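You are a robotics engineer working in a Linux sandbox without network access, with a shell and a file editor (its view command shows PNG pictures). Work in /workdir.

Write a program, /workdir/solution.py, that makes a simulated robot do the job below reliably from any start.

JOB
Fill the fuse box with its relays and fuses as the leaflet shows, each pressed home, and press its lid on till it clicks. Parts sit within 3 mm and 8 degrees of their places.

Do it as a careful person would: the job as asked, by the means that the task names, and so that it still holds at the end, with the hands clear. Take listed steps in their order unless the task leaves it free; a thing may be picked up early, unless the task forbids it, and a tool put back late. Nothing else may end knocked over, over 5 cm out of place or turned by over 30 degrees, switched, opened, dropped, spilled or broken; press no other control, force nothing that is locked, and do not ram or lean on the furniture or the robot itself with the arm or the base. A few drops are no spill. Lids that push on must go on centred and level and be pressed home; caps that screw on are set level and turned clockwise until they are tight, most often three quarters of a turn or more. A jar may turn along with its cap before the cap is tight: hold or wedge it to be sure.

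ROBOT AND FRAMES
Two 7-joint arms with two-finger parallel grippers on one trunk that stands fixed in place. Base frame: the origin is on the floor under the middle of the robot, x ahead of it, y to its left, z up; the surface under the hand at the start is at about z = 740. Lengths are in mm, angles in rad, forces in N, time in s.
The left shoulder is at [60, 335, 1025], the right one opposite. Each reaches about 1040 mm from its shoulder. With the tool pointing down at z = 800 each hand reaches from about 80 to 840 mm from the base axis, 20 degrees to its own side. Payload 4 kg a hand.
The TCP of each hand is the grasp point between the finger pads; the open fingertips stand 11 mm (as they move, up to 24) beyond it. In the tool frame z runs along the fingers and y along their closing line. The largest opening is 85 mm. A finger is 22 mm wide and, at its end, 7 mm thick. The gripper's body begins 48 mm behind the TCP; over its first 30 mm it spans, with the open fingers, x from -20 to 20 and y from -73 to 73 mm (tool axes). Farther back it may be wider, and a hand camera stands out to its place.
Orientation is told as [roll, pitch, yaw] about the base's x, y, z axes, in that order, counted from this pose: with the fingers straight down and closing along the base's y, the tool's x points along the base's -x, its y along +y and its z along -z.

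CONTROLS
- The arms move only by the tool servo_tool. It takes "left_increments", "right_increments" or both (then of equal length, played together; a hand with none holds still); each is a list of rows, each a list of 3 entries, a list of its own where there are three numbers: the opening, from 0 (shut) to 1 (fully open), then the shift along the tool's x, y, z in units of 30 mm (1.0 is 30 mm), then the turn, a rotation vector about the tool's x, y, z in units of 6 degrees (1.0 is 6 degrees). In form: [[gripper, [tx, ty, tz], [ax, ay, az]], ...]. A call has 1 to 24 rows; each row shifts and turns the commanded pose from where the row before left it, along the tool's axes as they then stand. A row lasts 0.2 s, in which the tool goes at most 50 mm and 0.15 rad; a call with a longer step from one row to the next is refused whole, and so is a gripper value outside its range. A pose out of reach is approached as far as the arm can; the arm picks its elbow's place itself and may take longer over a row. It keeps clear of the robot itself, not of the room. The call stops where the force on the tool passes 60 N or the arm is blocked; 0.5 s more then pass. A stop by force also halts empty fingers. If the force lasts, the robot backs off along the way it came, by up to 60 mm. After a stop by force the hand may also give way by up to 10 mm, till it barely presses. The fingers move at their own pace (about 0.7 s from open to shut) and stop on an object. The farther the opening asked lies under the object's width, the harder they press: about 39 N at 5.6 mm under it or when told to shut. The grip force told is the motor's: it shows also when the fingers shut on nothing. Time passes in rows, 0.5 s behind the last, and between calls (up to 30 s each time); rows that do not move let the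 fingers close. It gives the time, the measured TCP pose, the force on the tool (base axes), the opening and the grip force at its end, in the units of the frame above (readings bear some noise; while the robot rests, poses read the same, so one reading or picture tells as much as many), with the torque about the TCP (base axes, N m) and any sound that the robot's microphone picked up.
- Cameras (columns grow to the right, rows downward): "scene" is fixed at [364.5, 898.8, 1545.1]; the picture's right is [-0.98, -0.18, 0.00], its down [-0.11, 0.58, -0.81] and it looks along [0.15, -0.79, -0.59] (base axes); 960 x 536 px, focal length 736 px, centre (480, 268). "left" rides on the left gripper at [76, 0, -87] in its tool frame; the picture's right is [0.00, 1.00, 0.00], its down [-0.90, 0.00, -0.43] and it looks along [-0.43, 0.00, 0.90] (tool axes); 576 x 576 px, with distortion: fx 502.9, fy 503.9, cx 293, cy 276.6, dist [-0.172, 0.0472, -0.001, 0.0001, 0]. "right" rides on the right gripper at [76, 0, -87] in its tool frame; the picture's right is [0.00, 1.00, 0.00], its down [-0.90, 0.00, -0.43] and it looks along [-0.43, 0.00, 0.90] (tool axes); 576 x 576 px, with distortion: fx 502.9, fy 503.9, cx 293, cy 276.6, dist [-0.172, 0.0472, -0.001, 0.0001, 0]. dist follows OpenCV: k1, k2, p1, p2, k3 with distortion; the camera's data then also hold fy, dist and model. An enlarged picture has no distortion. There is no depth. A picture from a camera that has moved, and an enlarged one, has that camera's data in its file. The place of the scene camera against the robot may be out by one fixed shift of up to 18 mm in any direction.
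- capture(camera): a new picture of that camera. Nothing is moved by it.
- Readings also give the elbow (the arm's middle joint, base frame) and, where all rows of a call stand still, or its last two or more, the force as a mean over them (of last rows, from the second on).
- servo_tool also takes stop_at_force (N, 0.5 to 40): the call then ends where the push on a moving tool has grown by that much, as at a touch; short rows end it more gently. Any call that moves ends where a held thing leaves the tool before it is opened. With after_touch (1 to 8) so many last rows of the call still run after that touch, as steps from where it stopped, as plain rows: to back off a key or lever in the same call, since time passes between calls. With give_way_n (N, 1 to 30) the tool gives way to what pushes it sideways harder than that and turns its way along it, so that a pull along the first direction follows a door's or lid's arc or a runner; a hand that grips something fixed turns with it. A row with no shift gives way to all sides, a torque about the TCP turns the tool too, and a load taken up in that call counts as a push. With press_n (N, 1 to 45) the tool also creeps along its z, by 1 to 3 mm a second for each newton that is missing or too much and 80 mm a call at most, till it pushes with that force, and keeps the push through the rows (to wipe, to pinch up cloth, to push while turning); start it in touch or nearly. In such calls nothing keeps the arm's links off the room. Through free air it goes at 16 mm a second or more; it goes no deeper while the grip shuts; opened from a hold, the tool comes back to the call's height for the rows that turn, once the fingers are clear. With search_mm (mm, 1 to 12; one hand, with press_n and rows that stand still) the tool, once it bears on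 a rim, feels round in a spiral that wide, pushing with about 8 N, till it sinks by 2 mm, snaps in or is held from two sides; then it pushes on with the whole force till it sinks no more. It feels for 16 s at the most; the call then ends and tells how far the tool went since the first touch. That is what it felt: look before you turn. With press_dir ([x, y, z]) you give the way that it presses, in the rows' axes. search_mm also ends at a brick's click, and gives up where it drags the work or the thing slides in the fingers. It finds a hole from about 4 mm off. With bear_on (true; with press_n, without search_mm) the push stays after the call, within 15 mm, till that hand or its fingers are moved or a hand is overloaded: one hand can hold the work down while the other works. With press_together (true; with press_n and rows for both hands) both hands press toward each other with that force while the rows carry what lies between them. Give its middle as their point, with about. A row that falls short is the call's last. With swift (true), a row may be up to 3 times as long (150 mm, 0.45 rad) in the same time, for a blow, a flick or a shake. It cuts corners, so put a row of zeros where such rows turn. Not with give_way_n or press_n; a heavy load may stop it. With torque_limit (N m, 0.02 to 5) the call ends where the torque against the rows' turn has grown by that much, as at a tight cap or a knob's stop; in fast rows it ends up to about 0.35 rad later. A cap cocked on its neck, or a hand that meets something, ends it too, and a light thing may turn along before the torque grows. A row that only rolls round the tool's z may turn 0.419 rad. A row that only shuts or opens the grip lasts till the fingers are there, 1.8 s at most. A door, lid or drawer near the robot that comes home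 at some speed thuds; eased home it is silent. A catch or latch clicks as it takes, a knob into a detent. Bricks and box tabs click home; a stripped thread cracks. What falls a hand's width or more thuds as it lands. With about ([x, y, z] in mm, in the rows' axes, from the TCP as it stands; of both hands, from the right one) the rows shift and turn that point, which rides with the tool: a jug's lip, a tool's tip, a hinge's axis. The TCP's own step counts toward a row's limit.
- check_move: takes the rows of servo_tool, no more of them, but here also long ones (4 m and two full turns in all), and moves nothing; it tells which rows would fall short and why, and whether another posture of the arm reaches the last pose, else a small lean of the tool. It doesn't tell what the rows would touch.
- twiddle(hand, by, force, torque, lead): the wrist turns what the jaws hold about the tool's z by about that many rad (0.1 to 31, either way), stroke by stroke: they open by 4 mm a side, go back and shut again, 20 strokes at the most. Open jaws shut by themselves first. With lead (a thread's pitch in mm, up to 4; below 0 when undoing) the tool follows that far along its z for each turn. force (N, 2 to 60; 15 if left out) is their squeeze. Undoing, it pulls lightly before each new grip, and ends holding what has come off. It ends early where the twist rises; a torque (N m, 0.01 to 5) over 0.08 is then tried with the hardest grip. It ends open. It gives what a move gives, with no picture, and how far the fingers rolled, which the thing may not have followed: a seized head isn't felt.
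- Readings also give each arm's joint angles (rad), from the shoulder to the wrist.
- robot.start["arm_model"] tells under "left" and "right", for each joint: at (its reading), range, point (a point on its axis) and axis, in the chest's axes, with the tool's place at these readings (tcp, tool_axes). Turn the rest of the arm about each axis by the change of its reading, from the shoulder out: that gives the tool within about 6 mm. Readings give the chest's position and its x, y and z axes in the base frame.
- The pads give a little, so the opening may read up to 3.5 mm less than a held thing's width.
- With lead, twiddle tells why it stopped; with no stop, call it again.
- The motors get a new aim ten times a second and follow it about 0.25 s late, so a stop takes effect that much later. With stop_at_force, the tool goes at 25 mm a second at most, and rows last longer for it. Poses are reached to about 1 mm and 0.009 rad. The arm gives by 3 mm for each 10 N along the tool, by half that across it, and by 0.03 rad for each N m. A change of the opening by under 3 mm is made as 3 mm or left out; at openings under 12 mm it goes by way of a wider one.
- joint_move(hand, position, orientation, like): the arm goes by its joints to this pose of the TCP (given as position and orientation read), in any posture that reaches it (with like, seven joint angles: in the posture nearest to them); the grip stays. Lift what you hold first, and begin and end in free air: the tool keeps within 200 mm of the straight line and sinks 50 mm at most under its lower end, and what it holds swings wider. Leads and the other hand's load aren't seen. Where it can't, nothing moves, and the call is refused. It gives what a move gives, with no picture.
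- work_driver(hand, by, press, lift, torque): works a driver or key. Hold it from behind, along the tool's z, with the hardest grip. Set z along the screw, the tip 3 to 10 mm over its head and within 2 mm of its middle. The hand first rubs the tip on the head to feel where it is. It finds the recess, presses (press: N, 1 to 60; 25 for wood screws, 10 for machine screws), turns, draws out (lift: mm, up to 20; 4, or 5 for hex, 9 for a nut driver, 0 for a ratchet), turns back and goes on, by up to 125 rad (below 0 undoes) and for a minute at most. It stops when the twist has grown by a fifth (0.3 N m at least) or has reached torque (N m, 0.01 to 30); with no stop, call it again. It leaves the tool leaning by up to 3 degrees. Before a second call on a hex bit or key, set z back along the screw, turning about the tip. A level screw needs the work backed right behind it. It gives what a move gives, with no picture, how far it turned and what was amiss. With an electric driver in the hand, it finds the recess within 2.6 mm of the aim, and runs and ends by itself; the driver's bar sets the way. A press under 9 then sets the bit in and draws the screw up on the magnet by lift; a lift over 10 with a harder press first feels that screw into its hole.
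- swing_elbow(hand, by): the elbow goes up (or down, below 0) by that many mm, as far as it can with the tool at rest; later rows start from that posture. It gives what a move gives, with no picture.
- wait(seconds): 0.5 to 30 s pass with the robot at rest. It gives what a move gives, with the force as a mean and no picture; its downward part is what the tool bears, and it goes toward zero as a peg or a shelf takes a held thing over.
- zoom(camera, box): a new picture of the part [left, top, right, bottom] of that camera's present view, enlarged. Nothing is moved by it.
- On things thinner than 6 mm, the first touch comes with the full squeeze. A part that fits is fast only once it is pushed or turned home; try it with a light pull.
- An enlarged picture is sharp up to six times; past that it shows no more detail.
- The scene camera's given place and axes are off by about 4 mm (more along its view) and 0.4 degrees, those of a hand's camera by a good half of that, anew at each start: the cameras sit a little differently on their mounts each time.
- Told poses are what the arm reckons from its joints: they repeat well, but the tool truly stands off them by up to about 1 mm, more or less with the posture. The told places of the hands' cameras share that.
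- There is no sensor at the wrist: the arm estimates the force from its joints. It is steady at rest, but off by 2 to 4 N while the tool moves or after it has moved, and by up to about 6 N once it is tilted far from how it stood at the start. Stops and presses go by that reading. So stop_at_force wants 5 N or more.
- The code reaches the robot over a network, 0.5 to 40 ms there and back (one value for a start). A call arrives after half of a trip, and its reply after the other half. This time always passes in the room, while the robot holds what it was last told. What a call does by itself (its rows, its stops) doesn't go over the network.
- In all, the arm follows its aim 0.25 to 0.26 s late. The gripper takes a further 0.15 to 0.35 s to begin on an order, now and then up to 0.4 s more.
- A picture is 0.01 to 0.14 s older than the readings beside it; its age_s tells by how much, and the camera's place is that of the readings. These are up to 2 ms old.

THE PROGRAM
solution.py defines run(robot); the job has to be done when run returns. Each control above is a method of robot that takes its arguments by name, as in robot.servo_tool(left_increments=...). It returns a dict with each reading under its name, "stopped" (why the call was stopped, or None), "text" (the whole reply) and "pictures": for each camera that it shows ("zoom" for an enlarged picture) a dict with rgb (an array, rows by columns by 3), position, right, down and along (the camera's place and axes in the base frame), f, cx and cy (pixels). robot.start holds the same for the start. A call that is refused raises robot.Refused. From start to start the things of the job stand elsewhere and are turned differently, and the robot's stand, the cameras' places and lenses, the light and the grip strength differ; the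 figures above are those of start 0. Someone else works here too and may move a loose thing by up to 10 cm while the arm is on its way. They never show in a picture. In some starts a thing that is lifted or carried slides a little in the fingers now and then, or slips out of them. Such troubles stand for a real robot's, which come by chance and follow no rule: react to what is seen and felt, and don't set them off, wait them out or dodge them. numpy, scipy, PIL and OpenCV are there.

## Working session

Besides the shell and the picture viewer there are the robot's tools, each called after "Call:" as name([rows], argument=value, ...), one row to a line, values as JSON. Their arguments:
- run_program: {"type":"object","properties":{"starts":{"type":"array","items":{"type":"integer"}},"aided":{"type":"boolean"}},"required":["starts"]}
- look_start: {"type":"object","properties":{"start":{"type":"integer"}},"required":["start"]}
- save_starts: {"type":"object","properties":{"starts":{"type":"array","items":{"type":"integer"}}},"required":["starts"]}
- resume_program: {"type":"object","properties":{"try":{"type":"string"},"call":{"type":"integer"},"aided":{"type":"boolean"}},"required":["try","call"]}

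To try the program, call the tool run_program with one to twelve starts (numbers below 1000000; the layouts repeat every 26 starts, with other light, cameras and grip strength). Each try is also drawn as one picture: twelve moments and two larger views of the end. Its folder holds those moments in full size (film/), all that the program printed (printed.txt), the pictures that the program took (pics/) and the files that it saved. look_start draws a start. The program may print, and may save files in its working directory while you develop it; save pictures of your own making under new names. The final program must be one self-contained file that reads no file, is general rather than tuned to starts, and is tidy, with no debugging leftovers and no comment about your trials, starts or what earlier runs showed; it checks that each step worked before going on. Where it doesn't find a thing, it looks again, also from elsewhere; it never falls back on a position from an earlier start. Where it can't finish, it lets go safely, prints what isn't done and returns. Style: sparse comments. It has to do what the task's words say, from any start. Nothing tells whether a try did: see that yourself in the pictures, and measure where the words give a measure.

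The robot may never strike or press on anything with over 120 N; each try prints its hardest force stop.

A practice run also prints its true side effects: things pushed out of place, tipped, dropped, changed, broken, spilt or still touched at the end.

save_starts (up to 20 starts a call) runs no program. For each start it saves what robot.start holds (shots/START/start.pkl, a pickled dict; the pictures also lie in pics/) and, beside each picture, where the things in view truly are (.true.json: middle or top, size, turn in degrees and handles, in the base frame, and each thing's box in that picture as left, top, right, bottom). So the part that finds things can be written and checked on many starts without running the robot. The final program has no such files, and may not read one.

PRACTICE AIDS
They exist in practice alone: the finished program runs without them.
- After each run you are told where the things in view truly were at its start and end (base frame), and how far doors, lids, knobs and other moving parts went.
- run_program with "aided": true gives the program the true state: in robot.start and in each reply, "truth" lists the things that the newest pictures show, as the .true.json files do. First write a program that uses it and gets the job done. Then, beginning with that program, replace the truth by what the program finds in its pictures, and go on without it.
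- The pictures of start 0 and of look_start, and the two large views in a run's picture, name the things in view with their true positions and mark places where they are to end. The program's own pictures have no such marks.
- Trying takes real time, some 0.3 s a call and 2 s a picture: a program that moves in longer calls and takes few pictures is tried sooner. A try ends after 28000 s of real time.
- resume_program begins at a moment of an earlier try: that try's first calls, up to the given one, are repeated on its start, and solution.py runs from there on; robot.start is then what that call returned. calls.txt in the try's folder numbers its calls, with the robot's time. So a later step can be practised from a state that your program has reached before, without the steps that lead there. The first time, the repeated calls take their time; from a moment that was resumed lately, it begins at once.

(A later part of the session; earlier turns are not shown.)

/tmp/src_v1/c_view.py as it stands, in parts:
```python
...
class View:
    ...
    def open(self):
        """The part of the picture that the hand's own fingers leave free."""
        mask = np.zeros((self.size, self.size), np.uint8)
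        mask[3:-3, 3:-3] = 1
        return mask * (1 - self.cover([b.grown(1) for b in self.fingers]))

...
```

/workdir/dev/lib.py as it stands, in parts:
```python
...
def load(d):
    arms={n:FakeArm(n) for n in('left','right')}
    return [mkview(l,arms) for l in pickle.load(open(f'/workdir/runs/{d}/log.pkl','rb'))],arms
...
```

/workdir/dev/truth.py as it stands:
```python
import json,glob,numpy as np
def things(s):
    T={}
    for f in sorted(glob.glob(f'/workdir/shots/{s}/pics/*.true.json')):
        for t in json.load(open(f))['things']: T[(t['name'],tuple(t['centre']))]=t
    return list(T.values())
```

```bash
cd /workdir; sed -n 271,520p src/h_job.py; cat dev/dbg.py dev/main.py dev/mk.sh dev/brief.sh dev/cal.py
```

```text
    def shunned(tries, arm, tools):
        """A cost for holds like those that have failed."""
        return sum(1.5 * (hand is arm) * np.exp(-(degrees_between(tools.R, pose.R) / 20) ** 2 - np.sum((tools.p - pose.p) ** 2, 1) / 16)
                   for hand, pose in tries)

    def grasp(self, arm, part, final, way, hold, spare, rough=False):
        """Closes a hand on the part; where it does not grip, the hand draws back."""
        arm.opening = hold.opening(spare)
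        self.travel(arm, final + 32 * way)
        arm.grip(arm.opening)
        depth = np.clip(np.max((part.pose(part.kind.skin) - final.p) @ way) + tip_reach(arm.opening) + 3, 8, 28)
        arm.move(final + depth * way, step=6)
        before = arm.pose.p - final.p - depth * way
        arm.move(final, step=4, stop_at_force=8)
        reached, force, stopped = arm.pose, arm.read("ft_force"), self.rig.state["stopped"]
        if np.linalg.norm(reached.p - final.p) < 1.5 + 0.2 * hold.bite:
            arm.grip(0)
            DEBUG("   grasp", "off", before @ final.R, (reached.p - final.p) @ final.R, (arm.pose.p - final.p) @ final.R, "F", force, arm.read("ft_force"), "width", arm.width, "of", hold.width, bool(stopped))
            if arm.width > 1 if rough else self.grips(arm, hold):
                tool = part.pose.inverse() @ reached
                self.holder, self.load = arm, part
                self.hold = Hold(tool, hold.width, hold.bite) if rough else settled(part.kind, tool)
                return
            arm.grip(hold.opening(spare))
        DEBUG("   grasp failed", "off", before @ final.R, (reached.p - final.p) @ final.R, "F", force, bool(stopped))
        arm.move(arm.within_reach(final + 35 * way), step=12)
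        raise Trouble(f"the fingers did not close on the {part}")

    def release(self, way, spare=3.5):
        arm, self.holder, self.load = self.holder, None, None
        arm.grip(max(arm.width + 2 * spare + 1, 12.5))
        arm.move(arm.pose + 15 * way, arm.within_reach(arm.pose + 45 * way), step=15)

    def meeting(self, taker, take):
        """Where the part is to be for both hands to get at it."""
        giver, a, b = self.holder, self.hold.tool.R[:, 2], take.R[:, 2]
        upright = frame(-Z, -giver.side * Y) @ frame(a + b, a - b).T
        x, z, yaw, pitch, lean = np.array(list(itertools.product((410, 460), (835, 870, 910), range(-40, 41, 20), (-15, 0, 15, 30),
                                                                 (-15, 0, 15))), float).T
        poses = Pose(np.c_[x, 0 * x, z], spin(Z, yaw) @ spin(Y, -pitch) @ spin(X, lean) @ upright)
        cost = (x + z) / 200 + (yaw / 60) ** 2 + (pitch / 40) ** 2 + (lean / 40) ** 2
        for arm, tools in ((giver, poses @ self.hold.tool), (taker, poses @ take), (taker, poses @ take.back(50))):
            cost += 2 * effort(arm, tools) + crowding(self.scene.room(tools, fingers(60) + HAND_BODY, 0, self.load) / 10)
        if cost.min() >= NEVER:
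            self.doubt = ROUGH
            raise Trouble("the hands cannot meet")
        return poses[cost.argmin()]

    def present(self, take):
        """Shows the part to the free hand, which comes at it from the side given."""
        holder, looker = self.holder, self.other(self.holder)
        goal = self.meeting(looker, take) @ self.hold.tool
        far, askew = np.linalg.norm(goal.p - holder.pose.p), degrees_between(goal.R, holder.pose.R)
        if far > 5 or askew > 3:
            if np.linalg.norm(looker.pose.p - goal.p) < 150:
                looker.move(looker.pose.back(60))
            if far > 100 or askew > 45:
                self.park(looker)
            self.travel(holder, goal)
        self.study_load(self.load.pose @ take)

    def hand_over(self, planner):
        giver, taker, part = self.holder, self.other(self.holder), self.load
        cost, take = planner.next_hold(giver, self.hold)
        for _ in range(3):
            self.present(take.tool)
            cost, take = planner.next_hold(giver, self.hold, part.pose.R.T @ taker.pose.R)
            final = part.pose @ take.tool
            if cost > planner.DETOUR:
                return
            if effort(taker, final) < 1 and degrees_between(final.R, taker.pose.R) < 70:
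                break
        DEBUG("  hand over to", taker.name, round(cost, 1), "w", take.width, "bite", take.bite.round(1), "giver bite", self.hold.bite.round(1))
        given = self.hold
        spare = next(s for s in (6, 4.5, 3.5) if s == 3.5 or gap(given.hand(0), take.hand(s), (given.tool.inverse() @ take.tool)[None]) > 1.5)
        self.doubt += 1
        self.grasp(taker, part, final, -final.R[:, 2], take, spare)
        self.doubt = SURE
        giver.grip(given.opening(3.5))
        giver.move(giver.pose.back(15), giver.pose.back(60), step=15)
        self.check_load()

    def put_down(self):
        """Lays the part on a free spot of the table that both hands reach."""
        arm, part, scene = self.holder, self.load, self.scene
        self.park(self.other(arm))
        self.check_load()
        up = part.pose.R[:, np.abs(part.pose.R[2]).argmax()]
        level = swing(up * np.sign(up[2]), Z)
        level = np.eye(3) if self.doubt == ROUGH or angle(level @ arm.pose.R[:, 2], -Z) > 40 else level
        level = swing(arm.pose.R[:, 2], -Z) if angle(level @ arm.pose.R[:, 2], -Z) > 51 else level
        x, y, yaw = np.array(list(itertools.product(range(340, 461, 20), range(-160, 161, 20), range(0, 360, 30))), float).T
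        R = spin(Z, yaw) @ level @ part.pose.R
        lowest = min((part.kind.skin @ R[0, 2]).min(), min((b.corners() @ R[0, 2]).min() for b in
                                                           (f.at(self.hold.tool) for f in fingers(arm.width))))
        poses = Pose(np.c_[x, y, 0 * x + scene.kit.p[2] + TABLE_LEVEL - lowest], R)
        apart = np.min([shape.distance(poses.p) for shape in scene.others(part) + [BOARD.at(scene.kit)]], 0)
        tools = poses @ self.hold.tool
        cost = (effort(arm, tools) + (75 - apart).clip(0) / 10 + np.hypot(x - 420, y - 40) / 300
                + 0.5 * R[:, 1, 2] + degrees_between(tools.R, arm.pose.R) / 400)
        goal = tools[cost.argmin()]
        DEBUG("  put down", goal.p, apart[cost.argmin()].round())
        self.travel(arm, goal + Z * 25)
        arm.move(goal, step=3, stop_at_force=6)
        self.check_load()
        self.release(Z, 6)
        part.lead, part.match = 0, 1

    def measure_box(self, arm):
        scene = self.scene
        screens = [shape.grown(1) for part in scene.parts + [scene.lid] if part.pose for shape in part.blocks()]
        view = arm.look()
        box, share = fit_edges([view], MARK_EDGES, scene.box, [1.2, 1.2, 0.8, 0.002, 0.002, 0.008], (2, 1.4, 0.9), screens)
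        DEBUG("   box", (scene.kit.inverse() @ box).p, turn_of(scene.kit.R.T @ box.R) * 1e3, round(share, 2))
        if share > 0.12:
            scene.box = box

    def measure_lid(self, arm):
        """The hand's own camera finds the label of the lid that it holds."""
        lid = self.scene.lid
        pose, share = fit_edges([arm.look()], LID_EDGES, lid.pose, [3, 3, 0.7, 0.01, 0.01, 0.02], (6, 3, 1.5, 1))
        DEBUG("   lid in hand", (lid.pose.inverse() @ pose).p, turn_of(lid.pose.R.T @ pose.R) * 1e3, round(share, 2))
        if share > 0.2:
            lid.pose = pose
            self.hold = Hold(pose.inverse() @ arm.pose, self.hold.width, self.hold.bite)

    def insert(self):
        arm, part, scene = self.holder, self.load, self.scene
        kind = part.kind
        self.park(self.other(arm))
        self.travel(arm, scene.seat(part) @ self.hold.tool + Z * HOVER)
        self.measure_lid(arm) if kind is LID else self.measure_box(arm)
        home, travel = scene.seat(part) @ self.hold.tool, kind.pin_length + kind.sunk
        arm.move(home + Z * (travel + 14), step=8)
        arm.move(home + Z * (travel + 4), step=4)
        self.rig.heard = False
        DEBUG("   over", (arm.pose.p - home.p)[:2], turn_of(arm.pose.R @ home.R.T) * 1e3, "tilt", angle(home.R[:, 2], -Z).round(), "bite", self.hold.bite.round(1))
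        arm.move(home, step=1.5, stop_at_force=8)
        height = arm.pose.p[2] - home.p[2]
        DEBUG("   touch", round(height, 1), "of", travel, arm.read("ft_force"), (arm.pose.p - home.p)[:2], self.rig.heard)
        if height > travel - 3 and not self.rig.heard:
            arm.play([arm.aim] * 2, press_n=12, search_mm=4, press_dir=(home.R.T @ -Z).tolist())
            height = arm.pose.p[2] - home.p[2]
            DEBUG("   search", round(height, 1), arm.read("ft_force"), (arm.pose.p - home.p)[:2], self.rig.state["stopped"][27:70], self.rig.heard)
        self.check_load()
        if height < travel - 2 or self.rig.heard:
            arm.push(-Z, height + 20, 32)
            DEBUG("   push", round(arm.pose.p[2] - home.p[2], 1), (arm.pose.p - home.p)[:2], arm.read("ft_force"), self.rig.heard)
        if self.rig.heard:
            self.release(Z, 2.5)
            part.pose, part.seated = scene.seat(part), True
            return
        arm.move(arm.within_reach(home + Z * HOVER), step=8)
        self.doubt, part.lead = self.doubt + 1, 0
        self.check_load()
        raise Trouble(f"the {part} did not go in")

    def advance(self, part, tries):
        """Takes the next step with a part."""
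        if not self.holder:
            if part.lost or not part.pose:
                self.search(part)
            return self.pick_up(part, tries)
        self.check_load()
        if self.doubt >= ROUGH:
            return self.put_down()
        planner = Planner(self.scene, self.arms, part)
        onward, take = planner.next_hold(self.holder, self.hold)
        if self.doubt and onward < NEVER:
            self.present(take.tool)
            onward = planner.next_hold(self.holder, self.hold)[0]
        costs = [planner.DETOUR, planner.seating_cost(self.holder, self.hold[None])[0], onward]
        DEBUG("  costs", np.round(costs, 1), "doubt", self.doubt)
        (self.put_down, self.insert, partial(self.hand_over, planner))[np.argmin(costs)]()

    def let_go(self):
        """Leaves the hands empty."""
        for _ in range(3):
            try:
                return self.holder and self.put_down()
            except Trouble:
                self.doubt = ROUGH

    def clear_way(self, part):
        """Takes the nearest loose part that can be taken away from beside this one."""
        loose = [other for other in self.scene.parts if other.pose and other is not part and not other.seated]
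        for other in sorted(loose, key=lambda other: np.linalg.norm(other.pose.p - part.pose.p)):
            if np.linalg.norm(other.pose.p - part.pose.p) < 70 and Planner(self.scene, self.arms, other).pick().arm:
                DEBUG("  clearing", other)
                self.pick_up(other, [])
                return self.put_down()
        raise Stuck(f"there is no room to take the {part}")

    def install(self, part):
        tries, setbacks, hemmed_in = [], 0, False
        for _ in range(30):
            if part.seated or setbacks > 7 or self.rig.state["time"] > TIME_LIMIT:
                break
            try:
                if self.load not in (None, part):
                    self.put_down()
                elif hemmed_in:
                    hemmed_in = False
                    self.clear_way(part)
                else:
                    self.advance(part, tries)
            except Trouble as trouble:
                DEBUG("  TROUBLE", trouble, self.rig.state["time"])
                setbacks, hemmed_in = setbacks + 1, isinstance(trouble, Stuck)
        self.let_go()

    def fill(self):
        """Goes through the leaflet's steps in their order, the easiest part of each step first."""
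        for kind, _ in itertools.product((CUBE, SLIM, LARGE, SMALL), range(2)):
            todo = [part for part in self.scene.parts if part.kind is kind and not part.seated]
            while todo and not self.holder:
                costs = []
                for part in todo:
                    costs.append(Planner(self.scene, self.arms, part).pick().cost if part.pose else 50)
                    if costs[-1] < 4.5:
                        break
                part = todo.pop(np.argmin(costs))
                DEBUG(part, part.pose and part.pose.p, "t", self.rig.state["time"])
                self.install(part)

    def work(self):
        self.survey()
        self.fill()
        if all(part.seated for part in self.scene.parts):
            DEBUG("lid", "t", self.rig.state["time"])
            self.install(self.scene.lid)
        for arm in self.arms:
            self.park(arm)


def run(robot):
    job = Job(robot)
    try:
        job.work()
    except Trouble as trouble:
        print(f"Stopped: {trouble}.")
    undone = [str(part) for part in job.scene.parts + [job.scene.lid] if not part.seated] if job.scene else ["everything"]
    if undone:
        print("Not done:", ", ".join(undone))


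import pickle, time, sys
np.set_printoptions(precision=2, suppress=True, linewidth=220, legacy='1.25')
OUT = None
def DEBUG(*a):
    print(*a, file=OUT or sys.stdout, flush=True)
SNAPS, CROPS, JOB = [], [], None
EDGES = [(i, j) for i in range(8) for j in range(i) if bin(i ^ j).count('1') == 1]
def dbg_crop(v, c, r, size, blocks, cols):
    px = v.project(c); k = size / (2 * r * v.scale(c)); off = (px + .5) * k - size / 2
    src = cv2.GaussianBlur(v.rgb, (0, 0), 0.4 / k) if k < .7 else v.rgb
    im = cv2.warpAffine(src, np.array([[k, 0, k * .5 - .5 - off[0]], [0, k, k * .5 - .5 - off[1]]]), (size, size))
    im = ((im / 255) ** 0.8 * 255).astype(np.uint8)
    for b, col in zip(blocks, cols):
        q = (v.project(b.corners()) + .5) * k - .5 - off
        for i, j in EDGES: cv2.line(im, tuple((q[i] * 16).astype(int)), tuple((q[j] * 16).astype(int)), col, 1, cv2.LINE_AA, 4)
    return im
def SHOW(tag, readings, part, guess, pose, match, lead):
    R = min((pose.R @ t for t in part.kind.likenesses), key=lambda R: degrees_between(R, guess.R))
    ref = JOB.holder.pose.R if JOB and JOB.holder else np.eye(3)
    DEBUG(f"   #{len(SNAPS)} {tag} shift", (pose.p - guess.p) @ ref, "turn", np.degrees(turn_of(R @ guess.R.T)) @ ref, "flip", int(degrees_between(R, pose.R)), f"match {match:.2f} lead {lead:.3f}")
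    pk = lambda P: P and (P.p, P.R)
    sc = JOB.scene
    SNAPS.append(dict(tag=tag, part=(sc.parts + [sc.lid]).index(part), guess=pk(guess), pose=pk(pose), lead=part.lead, kit=pk(sc.kit), box=pk(sc.box), leaflet=pk(sc.leaflet),
        poses=[pk(p.pose) for p in sc.parts + [sc.lid]], holder=JOB.holder and (JOB.holder.name, pk(JOB.holder.pose), JOB.holder.width),
        arms={a.name: (a.mount_error, a.cast) for a in JOB.arms}, views=[r.view.meta for r in readings]))
    for r in readings:
        blocks = part.blocks(pose)[:1] + ([slab(*part.kind.mark, part.kind.half[2]).at(pose)] if part.kind.mark else [part.blocks(pose)[1]])
        im = dbg_crop(r.view, pose.p, part.kind.radius * 1.15 + part.kind.pin_length * .6, 200, blocks, [(255, 0, 255), (0, 255, 255)])
        cv2.putText(im, f"{len(SNAPS)-1} {tag} {match:.2f}", (2, 12), 0, .45, (255, 255, 0), 1); CROPS.append(im)
def dbg_save():
    pickle.dump(SNAPS, open('snaps.pkl', 'wb'))
    for n in range(0, len(CROPS), 48):
        ims = CROPS[n:n + 48]; ims = ims + [ims[0] * 0] * (-len(ims) % 8)
        cv2.imwrite(f'crops{n // 48}.jpg', np.vstack([np.hstack(ims[i:i + 8]) for i in range(0, len(ims), 8)])[..., ::-1], [1, 92])


import resource
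_look, _init, _run, _call, ZOOMS, CALLS = Arm.look, Job.__init__, run, Rig.call, [0], []
CAP = 1700
class Over(BaseException): pass
def look(self, *a):
    v = _look(self, *a); v.meta = dict(n=ZOOMS[0], arm=self.name, f=v.f, centre=v.centre, tool=(v.tool.p, v.tool.R), width=self.width); ZOOMS[0] += 1
    return v
Arm.look = look
def call(self, control, **k):
    st = _call(self, control, **k)
    CALLS.append(dict(n=len(CALLS) + 1 + ZOOMS[0], control=control, k=k, st={a: b for a, b in st.items() if a not in ('pictures', 'text', 'truth')}, aim={a.name: (a.aim.p, a.aim.R) for a in (self.left, self.right)}))
    if st.get('heard') and 'snap' not in str(st['heard']): DEBUG('    heard', st['heard'], st['time'])
    if st['time'] > CAP: raise Over
    return st
Rig.call = call
def init(self, robot):
    global JOB; _init(self, robot); JOB = self
Job.__init__ = init
def run(robot):
    global OUT; OUT = open('debug.txt', 'w')
    import traceback
    try: _run(robot)
    except Over: print('OVER TIME', [str(p) for p in JOB.scene.parts + [JOB.scene.lid] if not p.seated])
    except Exception: DEBUG(traceback.format_exc()); print('CRASH')
    DEBUG('END', JOB.rig.state['time'], 'cpu', time.process_time(), 'rss', resource.getrusage(resource.RUSAGE_SELF).ru_maxrss // 1000)
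    dbg_save(); pickle.dump(CALLS, open('calls.pkl', 'wb'))
cd /workdir; cat src/*.py dev/dbg.py dev/main.py > solution.py; python -c "import ast;ast.parse(open('solution.py').read())"; python -m pyflakes solution.py 2>/dev/null | head
grep -v -E "^box |^calib|^(cube|slim|large|small) (relay|fuse) \[\(|   now |change posture|  costs " runs/$1/debug.txt | sed -E 's/ +/ /g; s/\[ /[/g; s/ \]/]/g; s/99999+[0-9]//; s/(grasp) off \[[^]]*\] (\[[^]]*\]) \[[^]]*\] F \[[^]]*\] \[[^]]*\]/\1 \2/; s/shift //; s/d?\): it sank and bears again, or is held fro?m?/sank/' | cut -c1-150
exec(open('/workdir/dev/lib.py').read())
import os
RUNS={int(d.split('start')[1]):os.path.basename(d) for d in glob.glob('/workdir/runs/01[78]_start*')}
def loadcal(s):
    vs,arms=load(RUNS[s])
    f=f'/tmp/cal{s}.pkl'
    if not os.path.exists(f):
        _,box=match_box(vs[0],Pose([620,-150,BOX_TOP]),200,range(-12,13,3))
        box=calibrate([v for v in vs if v.tag in('first','survey')],box)
        pickle.dump((box.p,box.R,{n:a.mount_error for n,a in arms.items()}),open(f,'wb'))
    p,R,m=pickle.load(open(f,'rb'))
    for n in m: arms[n].mount_error=m[n]
    for v in vs: v.place()
    return vs,arms,Pose(p,R)
def ortho(vs,pose,xr,yr,k):
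    x=np.arange(xr[1],xr[0],-1/k); y=np.arange(yr[1],yr[0],-1/k)
    ims=[]
    for v in vs:
        im,seen=flatten(v,pose,x,y); im[~seen]=np.nan; ims.append(im)
    import warnings
    with warnings.catch_warnings():
        warnings.simplefilter('ignore'); im=np.nan_to_num(np.nanmedian(ims,0)).astype(np.uint8).copy()
    for xx in range(-1000,1000,10):
        if xr[0]<xx<=xr[1]:
            i=int((xr[1]-xx)*k); cv2.line(im,(0,i),(12 if xx%50 else 24,i),(255,255,0)); 
            if xx%20==0: cv2.putText(im,str(xx),(26,i+4),0,.4,(255,255,0))
        if yr[0]<xx<=yr[1]:
            j=int((yr[1]-xx)*k); cv2.line(im,(j,0),(j,12 if xx%50 else 24),(255,255,0)); 
            if xx%20==0: cv2.putText(im,str(xx),(j-12,38),0,.4,(255,255,0))
    return im
EDGES=[(i,j) for i in range(8) for j in range(i) if bin(i^j).count('1')==1]
def draw(im,v,b,col=(255,0,255),k=1,off=(0,0)):
    px=(v.project(b.corners())+.5)*k-.5-off
    for i,j in EDGES: cv2.line(im,tuple((px[i]*16).astype(int)),tuple((px[j]*16).astype(int)),col,1,cv2.LINE_AA,4)
def crop(v,c,r,size,blocks=(),gamma=1,cols=None):
    px=v.project(np.asarray(c,float)); k=size/(2*r*v.scale(np.asarray(c,float))); off=(px+.5)*k-size/2
    im=cv2.warpAffine(v.rgb,np.array([[k,0,k*.5-.5-off[0]],[0,k,k*.5-.5-off[1]]]),(size,size),flags=cv2.INTER_CUBIC)
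    im=((im/255)**gamma*255).astype(np.uint8)
    for n,b in enumerate(blocks): draw(im,v,b,cols[n] if cols else (255,0,255),k,off)
    return im
def loadscene(s):
    vs,arms,kit=loadcal(s); d=pickle.load(open(f'/tmp/scene{s}.pkl','rb')); up=lambda P:P and Pose(*P)
    sc=Scene(kit); sc.leaflet=up(d['leaflet']); sc.leaflet=sc.leaflet if sc.leaflet.R[2,2]<.99 else sc.leaflet@Pose([0,0,0],spin(Y,30)); sc.lid.pose=up(d['lid'])
    for p,(P,m) in zip(sc.parts,d['parts']): p.pose=up(P); p.match=m
    for n,a in arms.items(): a.cast=d['cast'][n]
    return vs,arms,sc
def cropmap(v,m,c,r,size):
    import copy; w=copy.copy(v); w.rgb=np.dstack([(np.clip(-m,0,1)*255),np.clip(m,0,1)*255,m*0]).astype(np.uint8); return crop(w,c,r,size)
```

```bash
cd /workdir; cat dev/lib.py dev/p1.py dev/all.sh; free -m; nproc; ls runs | tail -30; df -h /workdir /tmp
```

```text
import glob,sys,pickle,json
import numpy as np
np.set_printoptions(precision=2,suppress=True,linewidth=200)
for f in sorted(glob.glob('/workdir/src/*.py')): exec(compile(open(f).read(),f,'exec'))
sys.path.insert(0,'/workdir/dev')
from truth import things
class Rb: start=pickle.load(open('/workdir/shots/0/start.pkl','rb'))
exec(open('/workdir/dev/dbg.py').read())
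def undist(p):
    K=np.array([[p['f'],0,p['cx']-.5],[0,p['fy'],p['cy']-.5],[0,0,1]]); K2=K.copy(); K2[1,1]=p['f']
    q=dict(p); q['rgb']=cv2.undistort(p['rgb'],K,np.array(p['dist']),None,K2); return q
class FakeArm(Arm):
    def __init__(s,name): s.name=name; s.side=1 if name=='left' else -1; s.shoulder=np.array([60.,335*s.side,1025]); s.mount_error=np.zeros(6); s.cast=np.ones(3,np.float32)
    pose=None; width=85
def mkview(l,arms):
    a=arms[l['arm']]; a.pose=Pose(*l['tool']); a.width=l['width']
    v=View(dict(rgb=l['rgb'],f=l['f'],cx=l['centre'][0]+.5,cy=l['centre'][1]+.5),a); v.tag=l['tag']
    return v
def load(d):
    arms={n:FakeArm(n) for n in('left','right')}
    return [mkview(l,arms) for l in pickle.load(open(f'/workdir/runs/{d}/log.pkl','rb'))],arms
def sheet(ims,out,cols,size=None):
    ims=[cv2.resize(i,(size,size),interpolation=cv2.INTER_AREA) if size else i for i in ims]
    while len(ims)%cols: ims.append(ims[0]*0)
    cv2.imwrite('/workdir/view/'+out,np.vstack([np.hstack(ims[i:i+cols]) for i in range(0,len(ims),cols)])[...,::-1])
exec(open('/workdir/dev/cal.py').read())
import time
cv2.setNumThreads(1)
def truth_of(s,vs):
    T={}
    for t in things(s)+[v.tag[1] for v in vs if v.tag[0]=='part']:
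        if not any(t['name']==u['name'] and np.linalg.norm(np.subtract(t['centre'],u['centre']))<6 for u in T.values()): T[(t['name'],tuple(t['centre']))]=t
    return list(T.values())
def tname(p): return (f"{p.kind.name.split()[0]} {p.colour} fuse" if 'fuse' in p.kind.name else f"{p.colour.split()[-1]} {p.kind.name}")
def report(s,sc,vs):
    T=truth_of(s,vs); errs=[]
    for p in sc.parts:
        if not p.pose: print('   MISSING',p,[(t['centre'],t['tilt']) for t in T if t['name']==tname(p)]); continue
        c=p.pose([0,0,-p.kind.pin_length/2]); ts=[t for t in T if t['name']==tname(p)]
        if not ts: print('   no truth',p,c); continue
        t=min(ts,key=lambda t:np.linalg.norm(c-t['centre'])); e=c-t['centre']; da=angle(p.pose.R[:,2],Z)-t['tilt']
        errs.append([*e,da])
        if np.linalg.norm(e)>2.2 or abs(da)>8 or p.match<.3: print('   BAD',p,c,t['centre'],e,'tilt',t['tilt'],round(da),round(p.match,2))
    print(s,'err median',np.median(np.abs(errs),0),'minmatch',round(min(p.match for p in sc.parts),2),flush=True)
if __name__=='__main__':
  for s in map(int,sys.argv[1:]):
    OUT=open(f'/tmp/dbg{s}.txt','w')
    vs,arms,kit=loadcal(s); S=[v for v in vs if v.tag in('first','survey')]
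    t=time.time(); sc=Scene(kit); sc.balance(sc.read(S[::3])); Rd=sc.read(S)
    lk=sc.find_leaflet(Rd); sc.find_lid(Rd); Rd=sc.read(S); sc.locate(Rd,sc.parts)
    print(s,'t',round(time.time()-t),'leaf',round(lk),(kit.inverse()@sc.leaflet).p.round(),'lid',sc.lid.pose and ((kit.inverse()@sc.lid.pose).p.round(),angle(sc.lid.pose.R[:,2],Z).round(),np.degrees(turn_of(sc.lid.pose.R)[2]).round(),round(float(sc.lid.match),2)))
    report(s,sc,vs); t=time.time(); leads=[]
    for p in sc.parts:
        if not p.pose: continue
        c=p.pose([0,0,-p.kind.pin_length/2])
        Zs=[v for v in vs if v.tag[0]=='part' and np.linalg.norm(c-v.tag[1]['centre'])<12]
        if len(Zs)>=2: p.pose,p.match,l=sc.refine(sc.read(Zs[-3:]),p,p.pose,partial(sc.unrest,p.kind),drops=(0,2,4)); leads.append(round(float(l),2))
    print('  zoom'); report(s,sc,vs)
    pk=lambda P:P and (P.p,P.R)
    pickle.dump(dict(kit=pk(kit),leaflet=pk(sc.leaflet),lid=pk(sc.lid.pose),parts=[(pk(p.pose),p.match) for p in sc.parts],cast={n:a.cast for n,a in arms.items()}),open(f'/tmp/scene{s}.pkl','wb'))
export OMP_NUM_THREADS=1 OPENBLAS_NUM_THREADS=1; (python $1 0 1 2 3 4 5 6 7 8 9 10 11 > /tmp/o1 2>&1 & python $1 12 13 14 15 16 17 18 19 20 21 23 24 > /tmp/o2 2>&1; wait); cat /tmp/o1 /tmp/o2 | sed 's/array//g;s/np.float64//g'
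               total        used        free      shared  buff/cache   available
Mem:            3984         329        3638          13         240        3655
Swap:              0           0           0
2
017_start2
017_start3
017_start4
017_start5
017_start6
017_start7
017_start8
017_start9
018_start12
018_start13
018_start14
018_start15
018_start16
018_start17
018_start18
018_start19
018_start20
018_start21
018_start23
018_start24
019_start0
019_start1
019_start4
019_start9
020_start0
020_start1
020_start19
020_start4
020_start8
020_start9
Filesystem      Size  Used Avail Use% Mounted on
/dev/vda        252G  4.9G   77G   6% /
/dev/vda        252G  4.9G   77G   6% /
```

```bash
cd /workdir; for r in 1 8 9 19; do echo == $r; bash dev/brief.sh 020_start$r | grep -E "^(black|grey|dark|blue|brown|orange|red|green|yellow|white|purple)|over|touch|search |push|TROUBLE" | grep -v "hand over" | awk '{printf "%s%s", ($0 ~ /^[a-z]/ ? "\n" : " |"), $0}' | sed -E 's/ over \[([^]]*)\] \[[^]]*\]//g; s/(relay|fuse) \[[^]]*\]//; s/ t [0-9.]+//' | cut -c1-420; echo; done
```

```text
== 1

black cube  | tilt 14.0 bite 7.1 | touch 5.4 of 11.0 [-2.6, 0.4, 6.6] [0.03 -0.8] False | push -3.3 [0.13 -0.6] [-2.3, -0.6, 7.5] True
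dark green cube  | tilt 25.0 bite 8.2 | touch 5.0 of 11.0 [-1.0, 0.3, 7.5] [-0.27 -0.19] False | push -2.4 [-0.07 -0.39] [-1.4, 0.3, 6.9] True
grey cube  | tilt 0.0 bite 10.4 | touch 10.5 of 11.0 [0.0, -0.3, 3.4] [-0.04 -0.01] False | search 4.2 [0.7, 0.9, 1.8] [1.56 0.29] sank False | push -2.8 [2.46 0.29] [-0.5, -1.9, 5.2] True
black cube  | TROUBLE the black cube relay does not come free 432.9 | tilt 0.0 bite 10.4 | touch 5.0 of 11.0 [0.5, 0.5, 7.9] [-0.52 0.48] False | push -5.0 [0.18 0.98] [-2.9, 0.9, 8.4] True
blue slim  | tilt 0.0 bite 9.6 | touch 10.8 of 11.0 [0.5, -0.1, 0.7] [0.46 0.48] False | search 4.5 [1.4, -1.0, -0.5] [0.76 -0.32] sank False | push -0.4 [0.86 -0.62] [-0.1, -0.3, -0.4] True
brown slim  | tilt 15.0 bite 17.2 | touch 13.0 of 11.0 [-0.5, -0.9, 4.1] [0.81 0.08] False | search 6.6 [0.2, -0.6, 2.6] [-0.79 -1.32] sank False | push -1.6 [0.61 -1.42] [-1.4, -1.5, 2.2] True
orange large  | TROUBLE the fingers did not close on the orange large fuse 725.1 | tilt 0.0 bite 7.9 | touch 5.7 of 17.2 [0.0, 2.4, 3.0] [-0.36 0.97] False | push -1.0 [0.24 1.47] [1.0, 1.0, 3.6] True
red large  | tilt 1.0 bite 8.6 | touch 5.6 of 17.2 [-2.8, 0.8, 10.2] [0.14 0.5] False | push -5.6 [0.64 1.2] [-3.1, -1.6, 13.3] True
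green large  | tilt 15.0 bite 9.9 | touch 7.3 of 17.2 [2.3, -0.1, 1.8] [-0.29 -0.31] False | push 3.8 [0.71 1.09] [-1.9, 2.3, 3.0] False | TROUBLE the green large fuse did not go in 970.2 | TROUBLE the left hand does not get there 1102.1 | TROUBLE the green large fuse has slipped out of the fingers 1150.1 | search green large fuse [388.35 -37.16 744.8] 0.8545234581505793 | tilt 0.0 bite 8.7 | touch 6.0 of 17.2 [1.2, 
blue small  | TROUBLE the blue small fuse has slipped out of the fingers 1295.1 | search blue small fuse [483.22 117.68 750.26] 0.4130019556357796 | tilt 0.0 bite 5.1 | touch 5.7 of 9.4 [2.5, 0.3, 2.6] [1.1 -0.15] False | push -4.0 [3.8 0.45] [-0.9, 0.2, 4.0] False | TROUBLE the blue small fuse did not go in 1400.1 | TROUBLE the blue small fuse does not sit in the fingers as it should 1423.5 | TROUBLE the blue small 
yellow small 

== 8

black cube  | TROUBLE the black cube relay has slipped out of the fingers 105.0 | search black cube relay [888.53 251.07 762.83] 0.2627905539139498 | tilt 14.0 bite 10.4 | touch 11.1 of 11.0 [0.3, -2.2, 0.9] [0.77 -0.17] False | search 3.8 [2.0, -1.2, 0.8] [-2.73 -2.37] sank False | push -2.1 [-1.53 -0.27] [1.1, -1.1, 1.9] True
dark green cube  | tilt 15.0 bite 16.7 | touch 7.8 of 11.0 [-0.2, -0.3, 0.8] [0.49 -1.02] False | push 2.0 [0.69 -0.52] [0.6, -2.7, -0.4] True
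black cube  | tilt 0.0 bite 6.7 | touch 5.3 of 11.0 [0.7, -3.1, 0.5] [-0.26 -0.12] False | push -0.5 [0.54 -0.12] [1.2, -2.3, -4.4] True
grey cube  | tilt 0.0 bite 9.8 | touch 11.3 of 11.0 [1.5, -1.5, 0.0] [-0.08 0.27] False | search 1.2 [-0.1, -1.6, 1.3] [1.42 0.97] sank True | push -0.5 [0.92 1.17] [-0.4, -1.7, 1.4] True
brown slim  | tilt 0.0 bite 9.6 | touch 5.6 of 11.0 [2.0, -1.8, -0.5] [1.05 -0.71] False | push -2.1 [0.95 0.29] [1.0, -2.7, 0.6] True
blue slim  | tilt 3.0 bite 10.0 | touch 10.1 of 11.0 [0.8, -1.7, 2.2] [0.08 0.52] False | (self.put_down, self.insert, partial(self.hand_over, planner))[np.argmin(costs)]()

== 9

black cube  | tilt 1.0 bite 8.3 | touch 10.1 of 11.0 [0.0, 0.6, 0.4] [0.35 -0.05] False | (self.put_down, self.insert, partial(self.hand_over, planner))[np.argmin(costs)]()

== 19

black cube  | tilt 14.0 bite 10.4 | touch 5.5 of 11.0 [1.4, 1.4, 0.9] [-0.38 -0.23] False | push 0.5 [0.12 -0.33] [1.2, 0.9, 1.4] True
dark green cube  | tilt 0.0 bite 8.8 | touch 5.3 of 11.0 [-0.7, 0.1, 0.8] [-0.43 -0.72] False | push -0.1 [0.37 -0.22] [-2.4, -1.0, -1.0] True
grey cube  | tilt 15.0 bite 16.7 | touch 5.2 of 11.0 [1.3, 1.9, 0.2] [0.64 0.15] False | push -0.1 [0.44 -0.05] [-1.3, 0.6, 1.4] True
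black cube  | tilt 0.0 bite 9.7 | touch 10.1 of 11.0 [0.6, 0.6, -0.1] [0.2 -0.11] False | search 4.3 [-0.7, 0.9, 1.5] [0.7 -0.01] sank False | push -0.0 [0.9 0.09] [-1.8, 0.3, 4.4] True
brown slim  | tilt 0.0 bite 8.9 | touch 6.6 of 11.0 [0.7, 3.3, -2.2] [-0.03 0.33] False | push 0.3 [-0.03 -0.07] [-0.6, 1.4, 0.1] True
blue slim  | tilt 0.0 bite 10.3 | touch 5.2 of 11.0 [-0.8, 0.4, -0.3] [0.42 0.7] False | push -0.1 [0.52 0.7] [-0.1, 1.1, -3.0] True
orange large  | tilt 0.0 bite 8.7 | touch 6.3 of 17.2 [-1.1, 0.5, 0.1] [0.48 0.21] False | push 0.5 [0.48 0.51] [-2.0, 1.3, 0.7] True
red large  | tilt 0.0 bite 7.2 | touch 6.2 of 17.2 [-0.5, 0.6, 1.5] [0.06 0.07] False | push 0.5 [1.16 0.77] [-4.7, 1.6, 3.7] True
green large  | tilt 0.0 bite 7.2 | touch 10.0 of 17.2 [0.0, 1.0, -3.4] [0.82 0.08] False | push 0.7 [0.72 0.08] [-1.9, 0.9, 1.9] True
red small  | tilt 2.0 bite 4.9 | touch 4.6 of 9.4 [-0.9, 2.2, 0.2] [0.93 0.25] False | push -2.1 [0.93 0.35] [-0.1, 1.5, -0.3] True
yellow small  | tilt 26.0 bite 5.7 | touch 2.4 of 9.4 [2.5, 0.1, 4.6] [1. -0.13] False | push -0.9 [2.8 0.67] [3.7, 0.6, 4.1] False | TROUBLE the yellow small fuse did not go in 1163.0 | tilt 14.0 bite 5.7 | touch 2.2 of 9.4 [4.5, -0.1, 2.8] [0.73 -0.18] False | push -2.5 [3.23 0.32] [2.7, 0.9, 3.3] False | TROUBLE the yellow small fuse did not go in 1195.0 | tilt 0.0 bite 4.1 | touch 6.1 of 9.4 [0.6, 1.5, -0.1] [0.6
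white small  | tilt 1.0 bite 5.1 | touch 6.6 of 9.4 [-0.4, 1.8, -3.3] [0.68 0.16] False | search 0.5 [-0.8, 2.5, -0.2] [0.18 -0.34] sank True | push -1.3 [0.88 0.06] [-1.3, 0.9, 1.3] True
red small  | tilt 0.0 bite 6.4 | touch 6.7 of 9.4 [0.3, 1.9, -1.0] [0.13 0.38] False | search 0.2 [-0.6, 0.7, -1.0] [0.63 1.08] sank True | push -0.2 [0.83 1.28] [-1.0, 0.1, 0.4] True
purple small  | tilt 2.0 bite 4.1 | touch 5.8 of 9.4 [-1.2, 1.2, 0.0] [0.62 -0.53] False | push -1.0 [0.02 0.37] [-2.0, 0.3, -0.5] False | TROUBLE the purple small fuse did not go in 1582.0 | tilt 4.0 bite 6.4 | touch 1.5 of 9.4 [-1.6, 0.6, 4.4] [0.14 0.19] False | push -1.1 [0.54 0.39] [-3.8, 1.2, 2.3] True
blue small  | TROUBLE the fingers did not close on the blue small fuse 1678.9
```

```bash
cd /workdir; ls runs/020_start9 runs/020_start9/film | head -50; tail -12 runs/020_start9/debug.txt | cut -c1-200 | head -3; grep -n -B14 Traceback runs/020_start9/debug.txt | cut -c1-220; tail -4 runs/020_start9/calls.txt | cut -c1-600; cat dev/c1.py
```

```text
runs/020_start9:
calls.pkl
calls.txt
crops0.jpg
debug.txt
film
film.png
pics
printed.txt
snaps.pkl
solution.py

runs/020_start9/film:
00_0s.png
01_11s.png
02_33s.png
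03_46s.png
04_56s.png
05_67s.png
06_92s.png
07_106s.png
08_119s.png
09_138s.png
10_157s.png
11_182s.png
  File "solution.py", line 1804, in install
    self.advance(part, tries)
    ~~~~~~~~~~~~^^^^^^^^^^^^^
9-black cube relay [735.46  96.62 754.31] t 94.0
10-   #0 study shift [1.49 0.7  0.38] turn [0.51 0.67 0.66] flip 0 match 0.74 lead 0.018
11-  pick left 1.4  w 28.0 bite 15.6 spare 5.5 tilt 15.0
12-   grasp off [ 0.06 -0.22 -0.19] [-0.28  0.38 -0.32] [ 0.01 -0.01  0.27] F [0.7, -0.9, 1.9] [0.4, -0.8, 1.1] width 28.0 of 28.0 False
13-  costs [   6.  2014.9    1.2] doubt 0
14-   change posture right [0.744, 0.363, 1.248, 2.079, -0.419, 0.984, -0.843] [390.87  62.05   2.08]
15-     now [-0.71, 0.96, -1.206, 1.967, -0.321, 0.614, -0.112] [409.39  44.7   -0.3 ]
16-   #1 held shift [-0.02 -1.24 -0.2 ] turn [ 0.27  1.22 -0.54] flip 0 match 0.75 lead 0.062
17-  hand over to right 1.2 w 28.0 bite 9.6 giver bite 15.6
18-   grasp off [-0.37  0.42  0.75] [ 0.14  0.55 -0.73] [ 0.19  0.42 -0.9 ] F [2.2, -0.4, 1.1] [2.3, -0.1, 1.3] width 28.0 of 28.0 False
19-  costs [6.  0.2 2.3] doubt 0
20-   box [-0.26  0.18 -0.25] [-0.14  0.07 -1.27] 0.35
21-   over [ 0.35 -0.05] [ 0.14 -3.02 -5.06] tilt 1.0 bite 8.3
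22-   touch 10.1 of 11.0 [0.0, 0.6, 0.4] [ 0.35 -0.05] False
23:Traceback (most recent call last):
78 160.3 s servo_tool
79 161.8 s servo_tool
80 164.3 s servo_tool
81 181.6 s servo_tool
import pickle,sys,numpy as np
C=pickle.load(open(f'/workdir/runs/{sys.argv[1]}/calls.pkl','rb'))
for c in C:
    st=c['st']
    if float(sys.argv[2])<=st['time']<=float(sys.argv[3]):
        n='left' if 'left_increments' in c['k'] or c['k'].get('hand')=='left' else 'right'
        rows=c['k'].get(n+'_increments',[])
        print(c['n'],st['time'],n[0],len(rows),{k:v for k,v in c['k'].items() if 'incr' not in k and k!='press_dir'},st[n+'_position'],'F',st[n+'_ft_force'],'w',st[n+'_width'],st[n+'_grip_force'],(st['stopped'] or '')[:90],{k:v for k,v in st.items() if not k.startswith(('left_','right_','chest','time','stopped'))} or '')
```

```bash
cd /workdir; python - <<'E'
import pickle,numpy as np
for r in (9,8,1):
    C=pickle.load(open(f'runs/020_start{r}/calls.pkl','rb'))
    for i,c in enumerate(C):
        if 'search_mm' in c['k']:
            st=c['st']; a='left' if 'left_increments' in c['k'] else 'right'
            print(r,c['n'],round(st['time']-C[i-1]['st']['time'],1),a,np.subtract(st[a+'_position'],C[i-1]['st'][a+'_position']).round(1),st[a+'_ft_force'],st[a+'_torque'],st[a+'_width'],{k:v for k,v in st.items() if not k.startswith(('left','right','chest','time'))})
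E
```

```text
9 81 17.3 right [0.6 1.8 0. ] [-1.2, 0.2, 7.8] [-0.08, -0.21, 0.06] 28.0 {'stopped': None, 'the right tool went since the first touch': [0.6, 1.7, -0.1]}
8 149 6.6 right [-3.5 -2.2 -7.3] [2.0, -1.2, 0.8] [0.17, 0.26, 0.2] 28.3 {'stopped': 'stopped in row 2 (right hand): it sank and bears again, or is held from two sides; the commanded pose is now the measured one', 'the right tool went since the first touch': [-3.5, -2.4, -7.1], 'stopped in row 2 (right hand)': 'it sank and bears again, or is held from two sides; the commanded pose is now the measured one'}
8 245 12.9 right [  1.5   0.7 -10.1] [-0.1, -1.6, 1.3] [0.33, 0.05, 0.09] 27.9 {'stopped': 'stopped in row 2 (right hand): it sank and bears again, or is held from two sides; the commanded pose is now the measured one', 'the right tool went since the first touch': [2.1, 0.6, -7.2], 'heard': 'snap', 'stopped in row 2 (right hand)': 'it sank and bears again, or is held from two sides; the commanded pose is now the measured one'}
8 349 11.2 right [-7.4  6.  -0.6] [-1.2, -0.7, 8.2] [0.13, 0.02, 0.06] 15.1 {'stopped': None, 'the right tool went since the first touch': [-7.2, 6.0, -0.8]}
1 184 4.1 right [ 1.6  0.3 -6.3] [0.7, 0.9, 1.8] [-0.02, 0.24, 0.0] 28.1 {'stopped': 'stopped in row 2 (right hand): it sank and bears again, or is held from two sides; the commanded pose is now the measured one', 'the right tool went since the first touch': [1.5, 0.3, -6.3], 'stopped in row 2 (right hand)': 'it sank and bears again, or is held from two sides; the commanded pose is now the measured one'}
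1 295 3.9 left [ 0.3 -0.8 -6.3] [1.4, -1.0, -0.5] [0.05, 0.2, -0.05] 15.2 {'stopped': 'stopped in row 2 (left hand): it sank and bears again, or is held from two sides; the commanded pose is now the measured one', 'the left tool went since the first touch': [0.1, -0.6, -6.4], 'stopped in row 2 (left hand)': 'it sank and bears again, or is held from two sides; the commanded pose is now the measured one'}
1 318 4.4 right [-1.6 -1.4 -6.4] [0.2, -0.6, 2.6] [0.09, 0.23, -0.08] 15.2 {'stopped': 'stopped in row 2 (right hand): it sank and bears again, or is held from two sides; the commanded pose is now the measured one', 'the right tool went since the first touch': [-1.8, -1.4, -6.5], 'stopped in row 2 (right hand)': 'it sank and bears again, or is held from two sides; the commanded pose is now the measured one'}
```

```bash
cd /workdir; cp -r src /tmp/src_v2; python - <<'E'
import pickle,collections
S=collections.Counter()
for r in (9,8,1,19):
    for c in pickle.load(open(f'runs/020_start{r}/calls.pkl','rb')):
        import re
        s=c['st']['stopped']
        if s: S[re.sub(r'[-\d.]+','#',s).replace('left hand','H').replace('right hand','H')]+=1
for k,v in S.most_common(): print(v,k[:330])
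E
grep -c "change posture" runs/020_start{1,8,19}/debug.txt
```

```text
41 stopped in row # (H): the force on the tool changed by as much as was asked; the commanded pose now lies on the row's line, as far along as the tool got
8 stopped in row # (H): it sank and bears again, or is held from two sides; the commanded pose is now the measured one
5 stopped in row # (H): the held thing left the tool; the commanded pose is now the measured one
runs/020_start1/debug.txt:11
runs/020_start8/debug.txt:5
runs/020_start19/debug.txt:9
```

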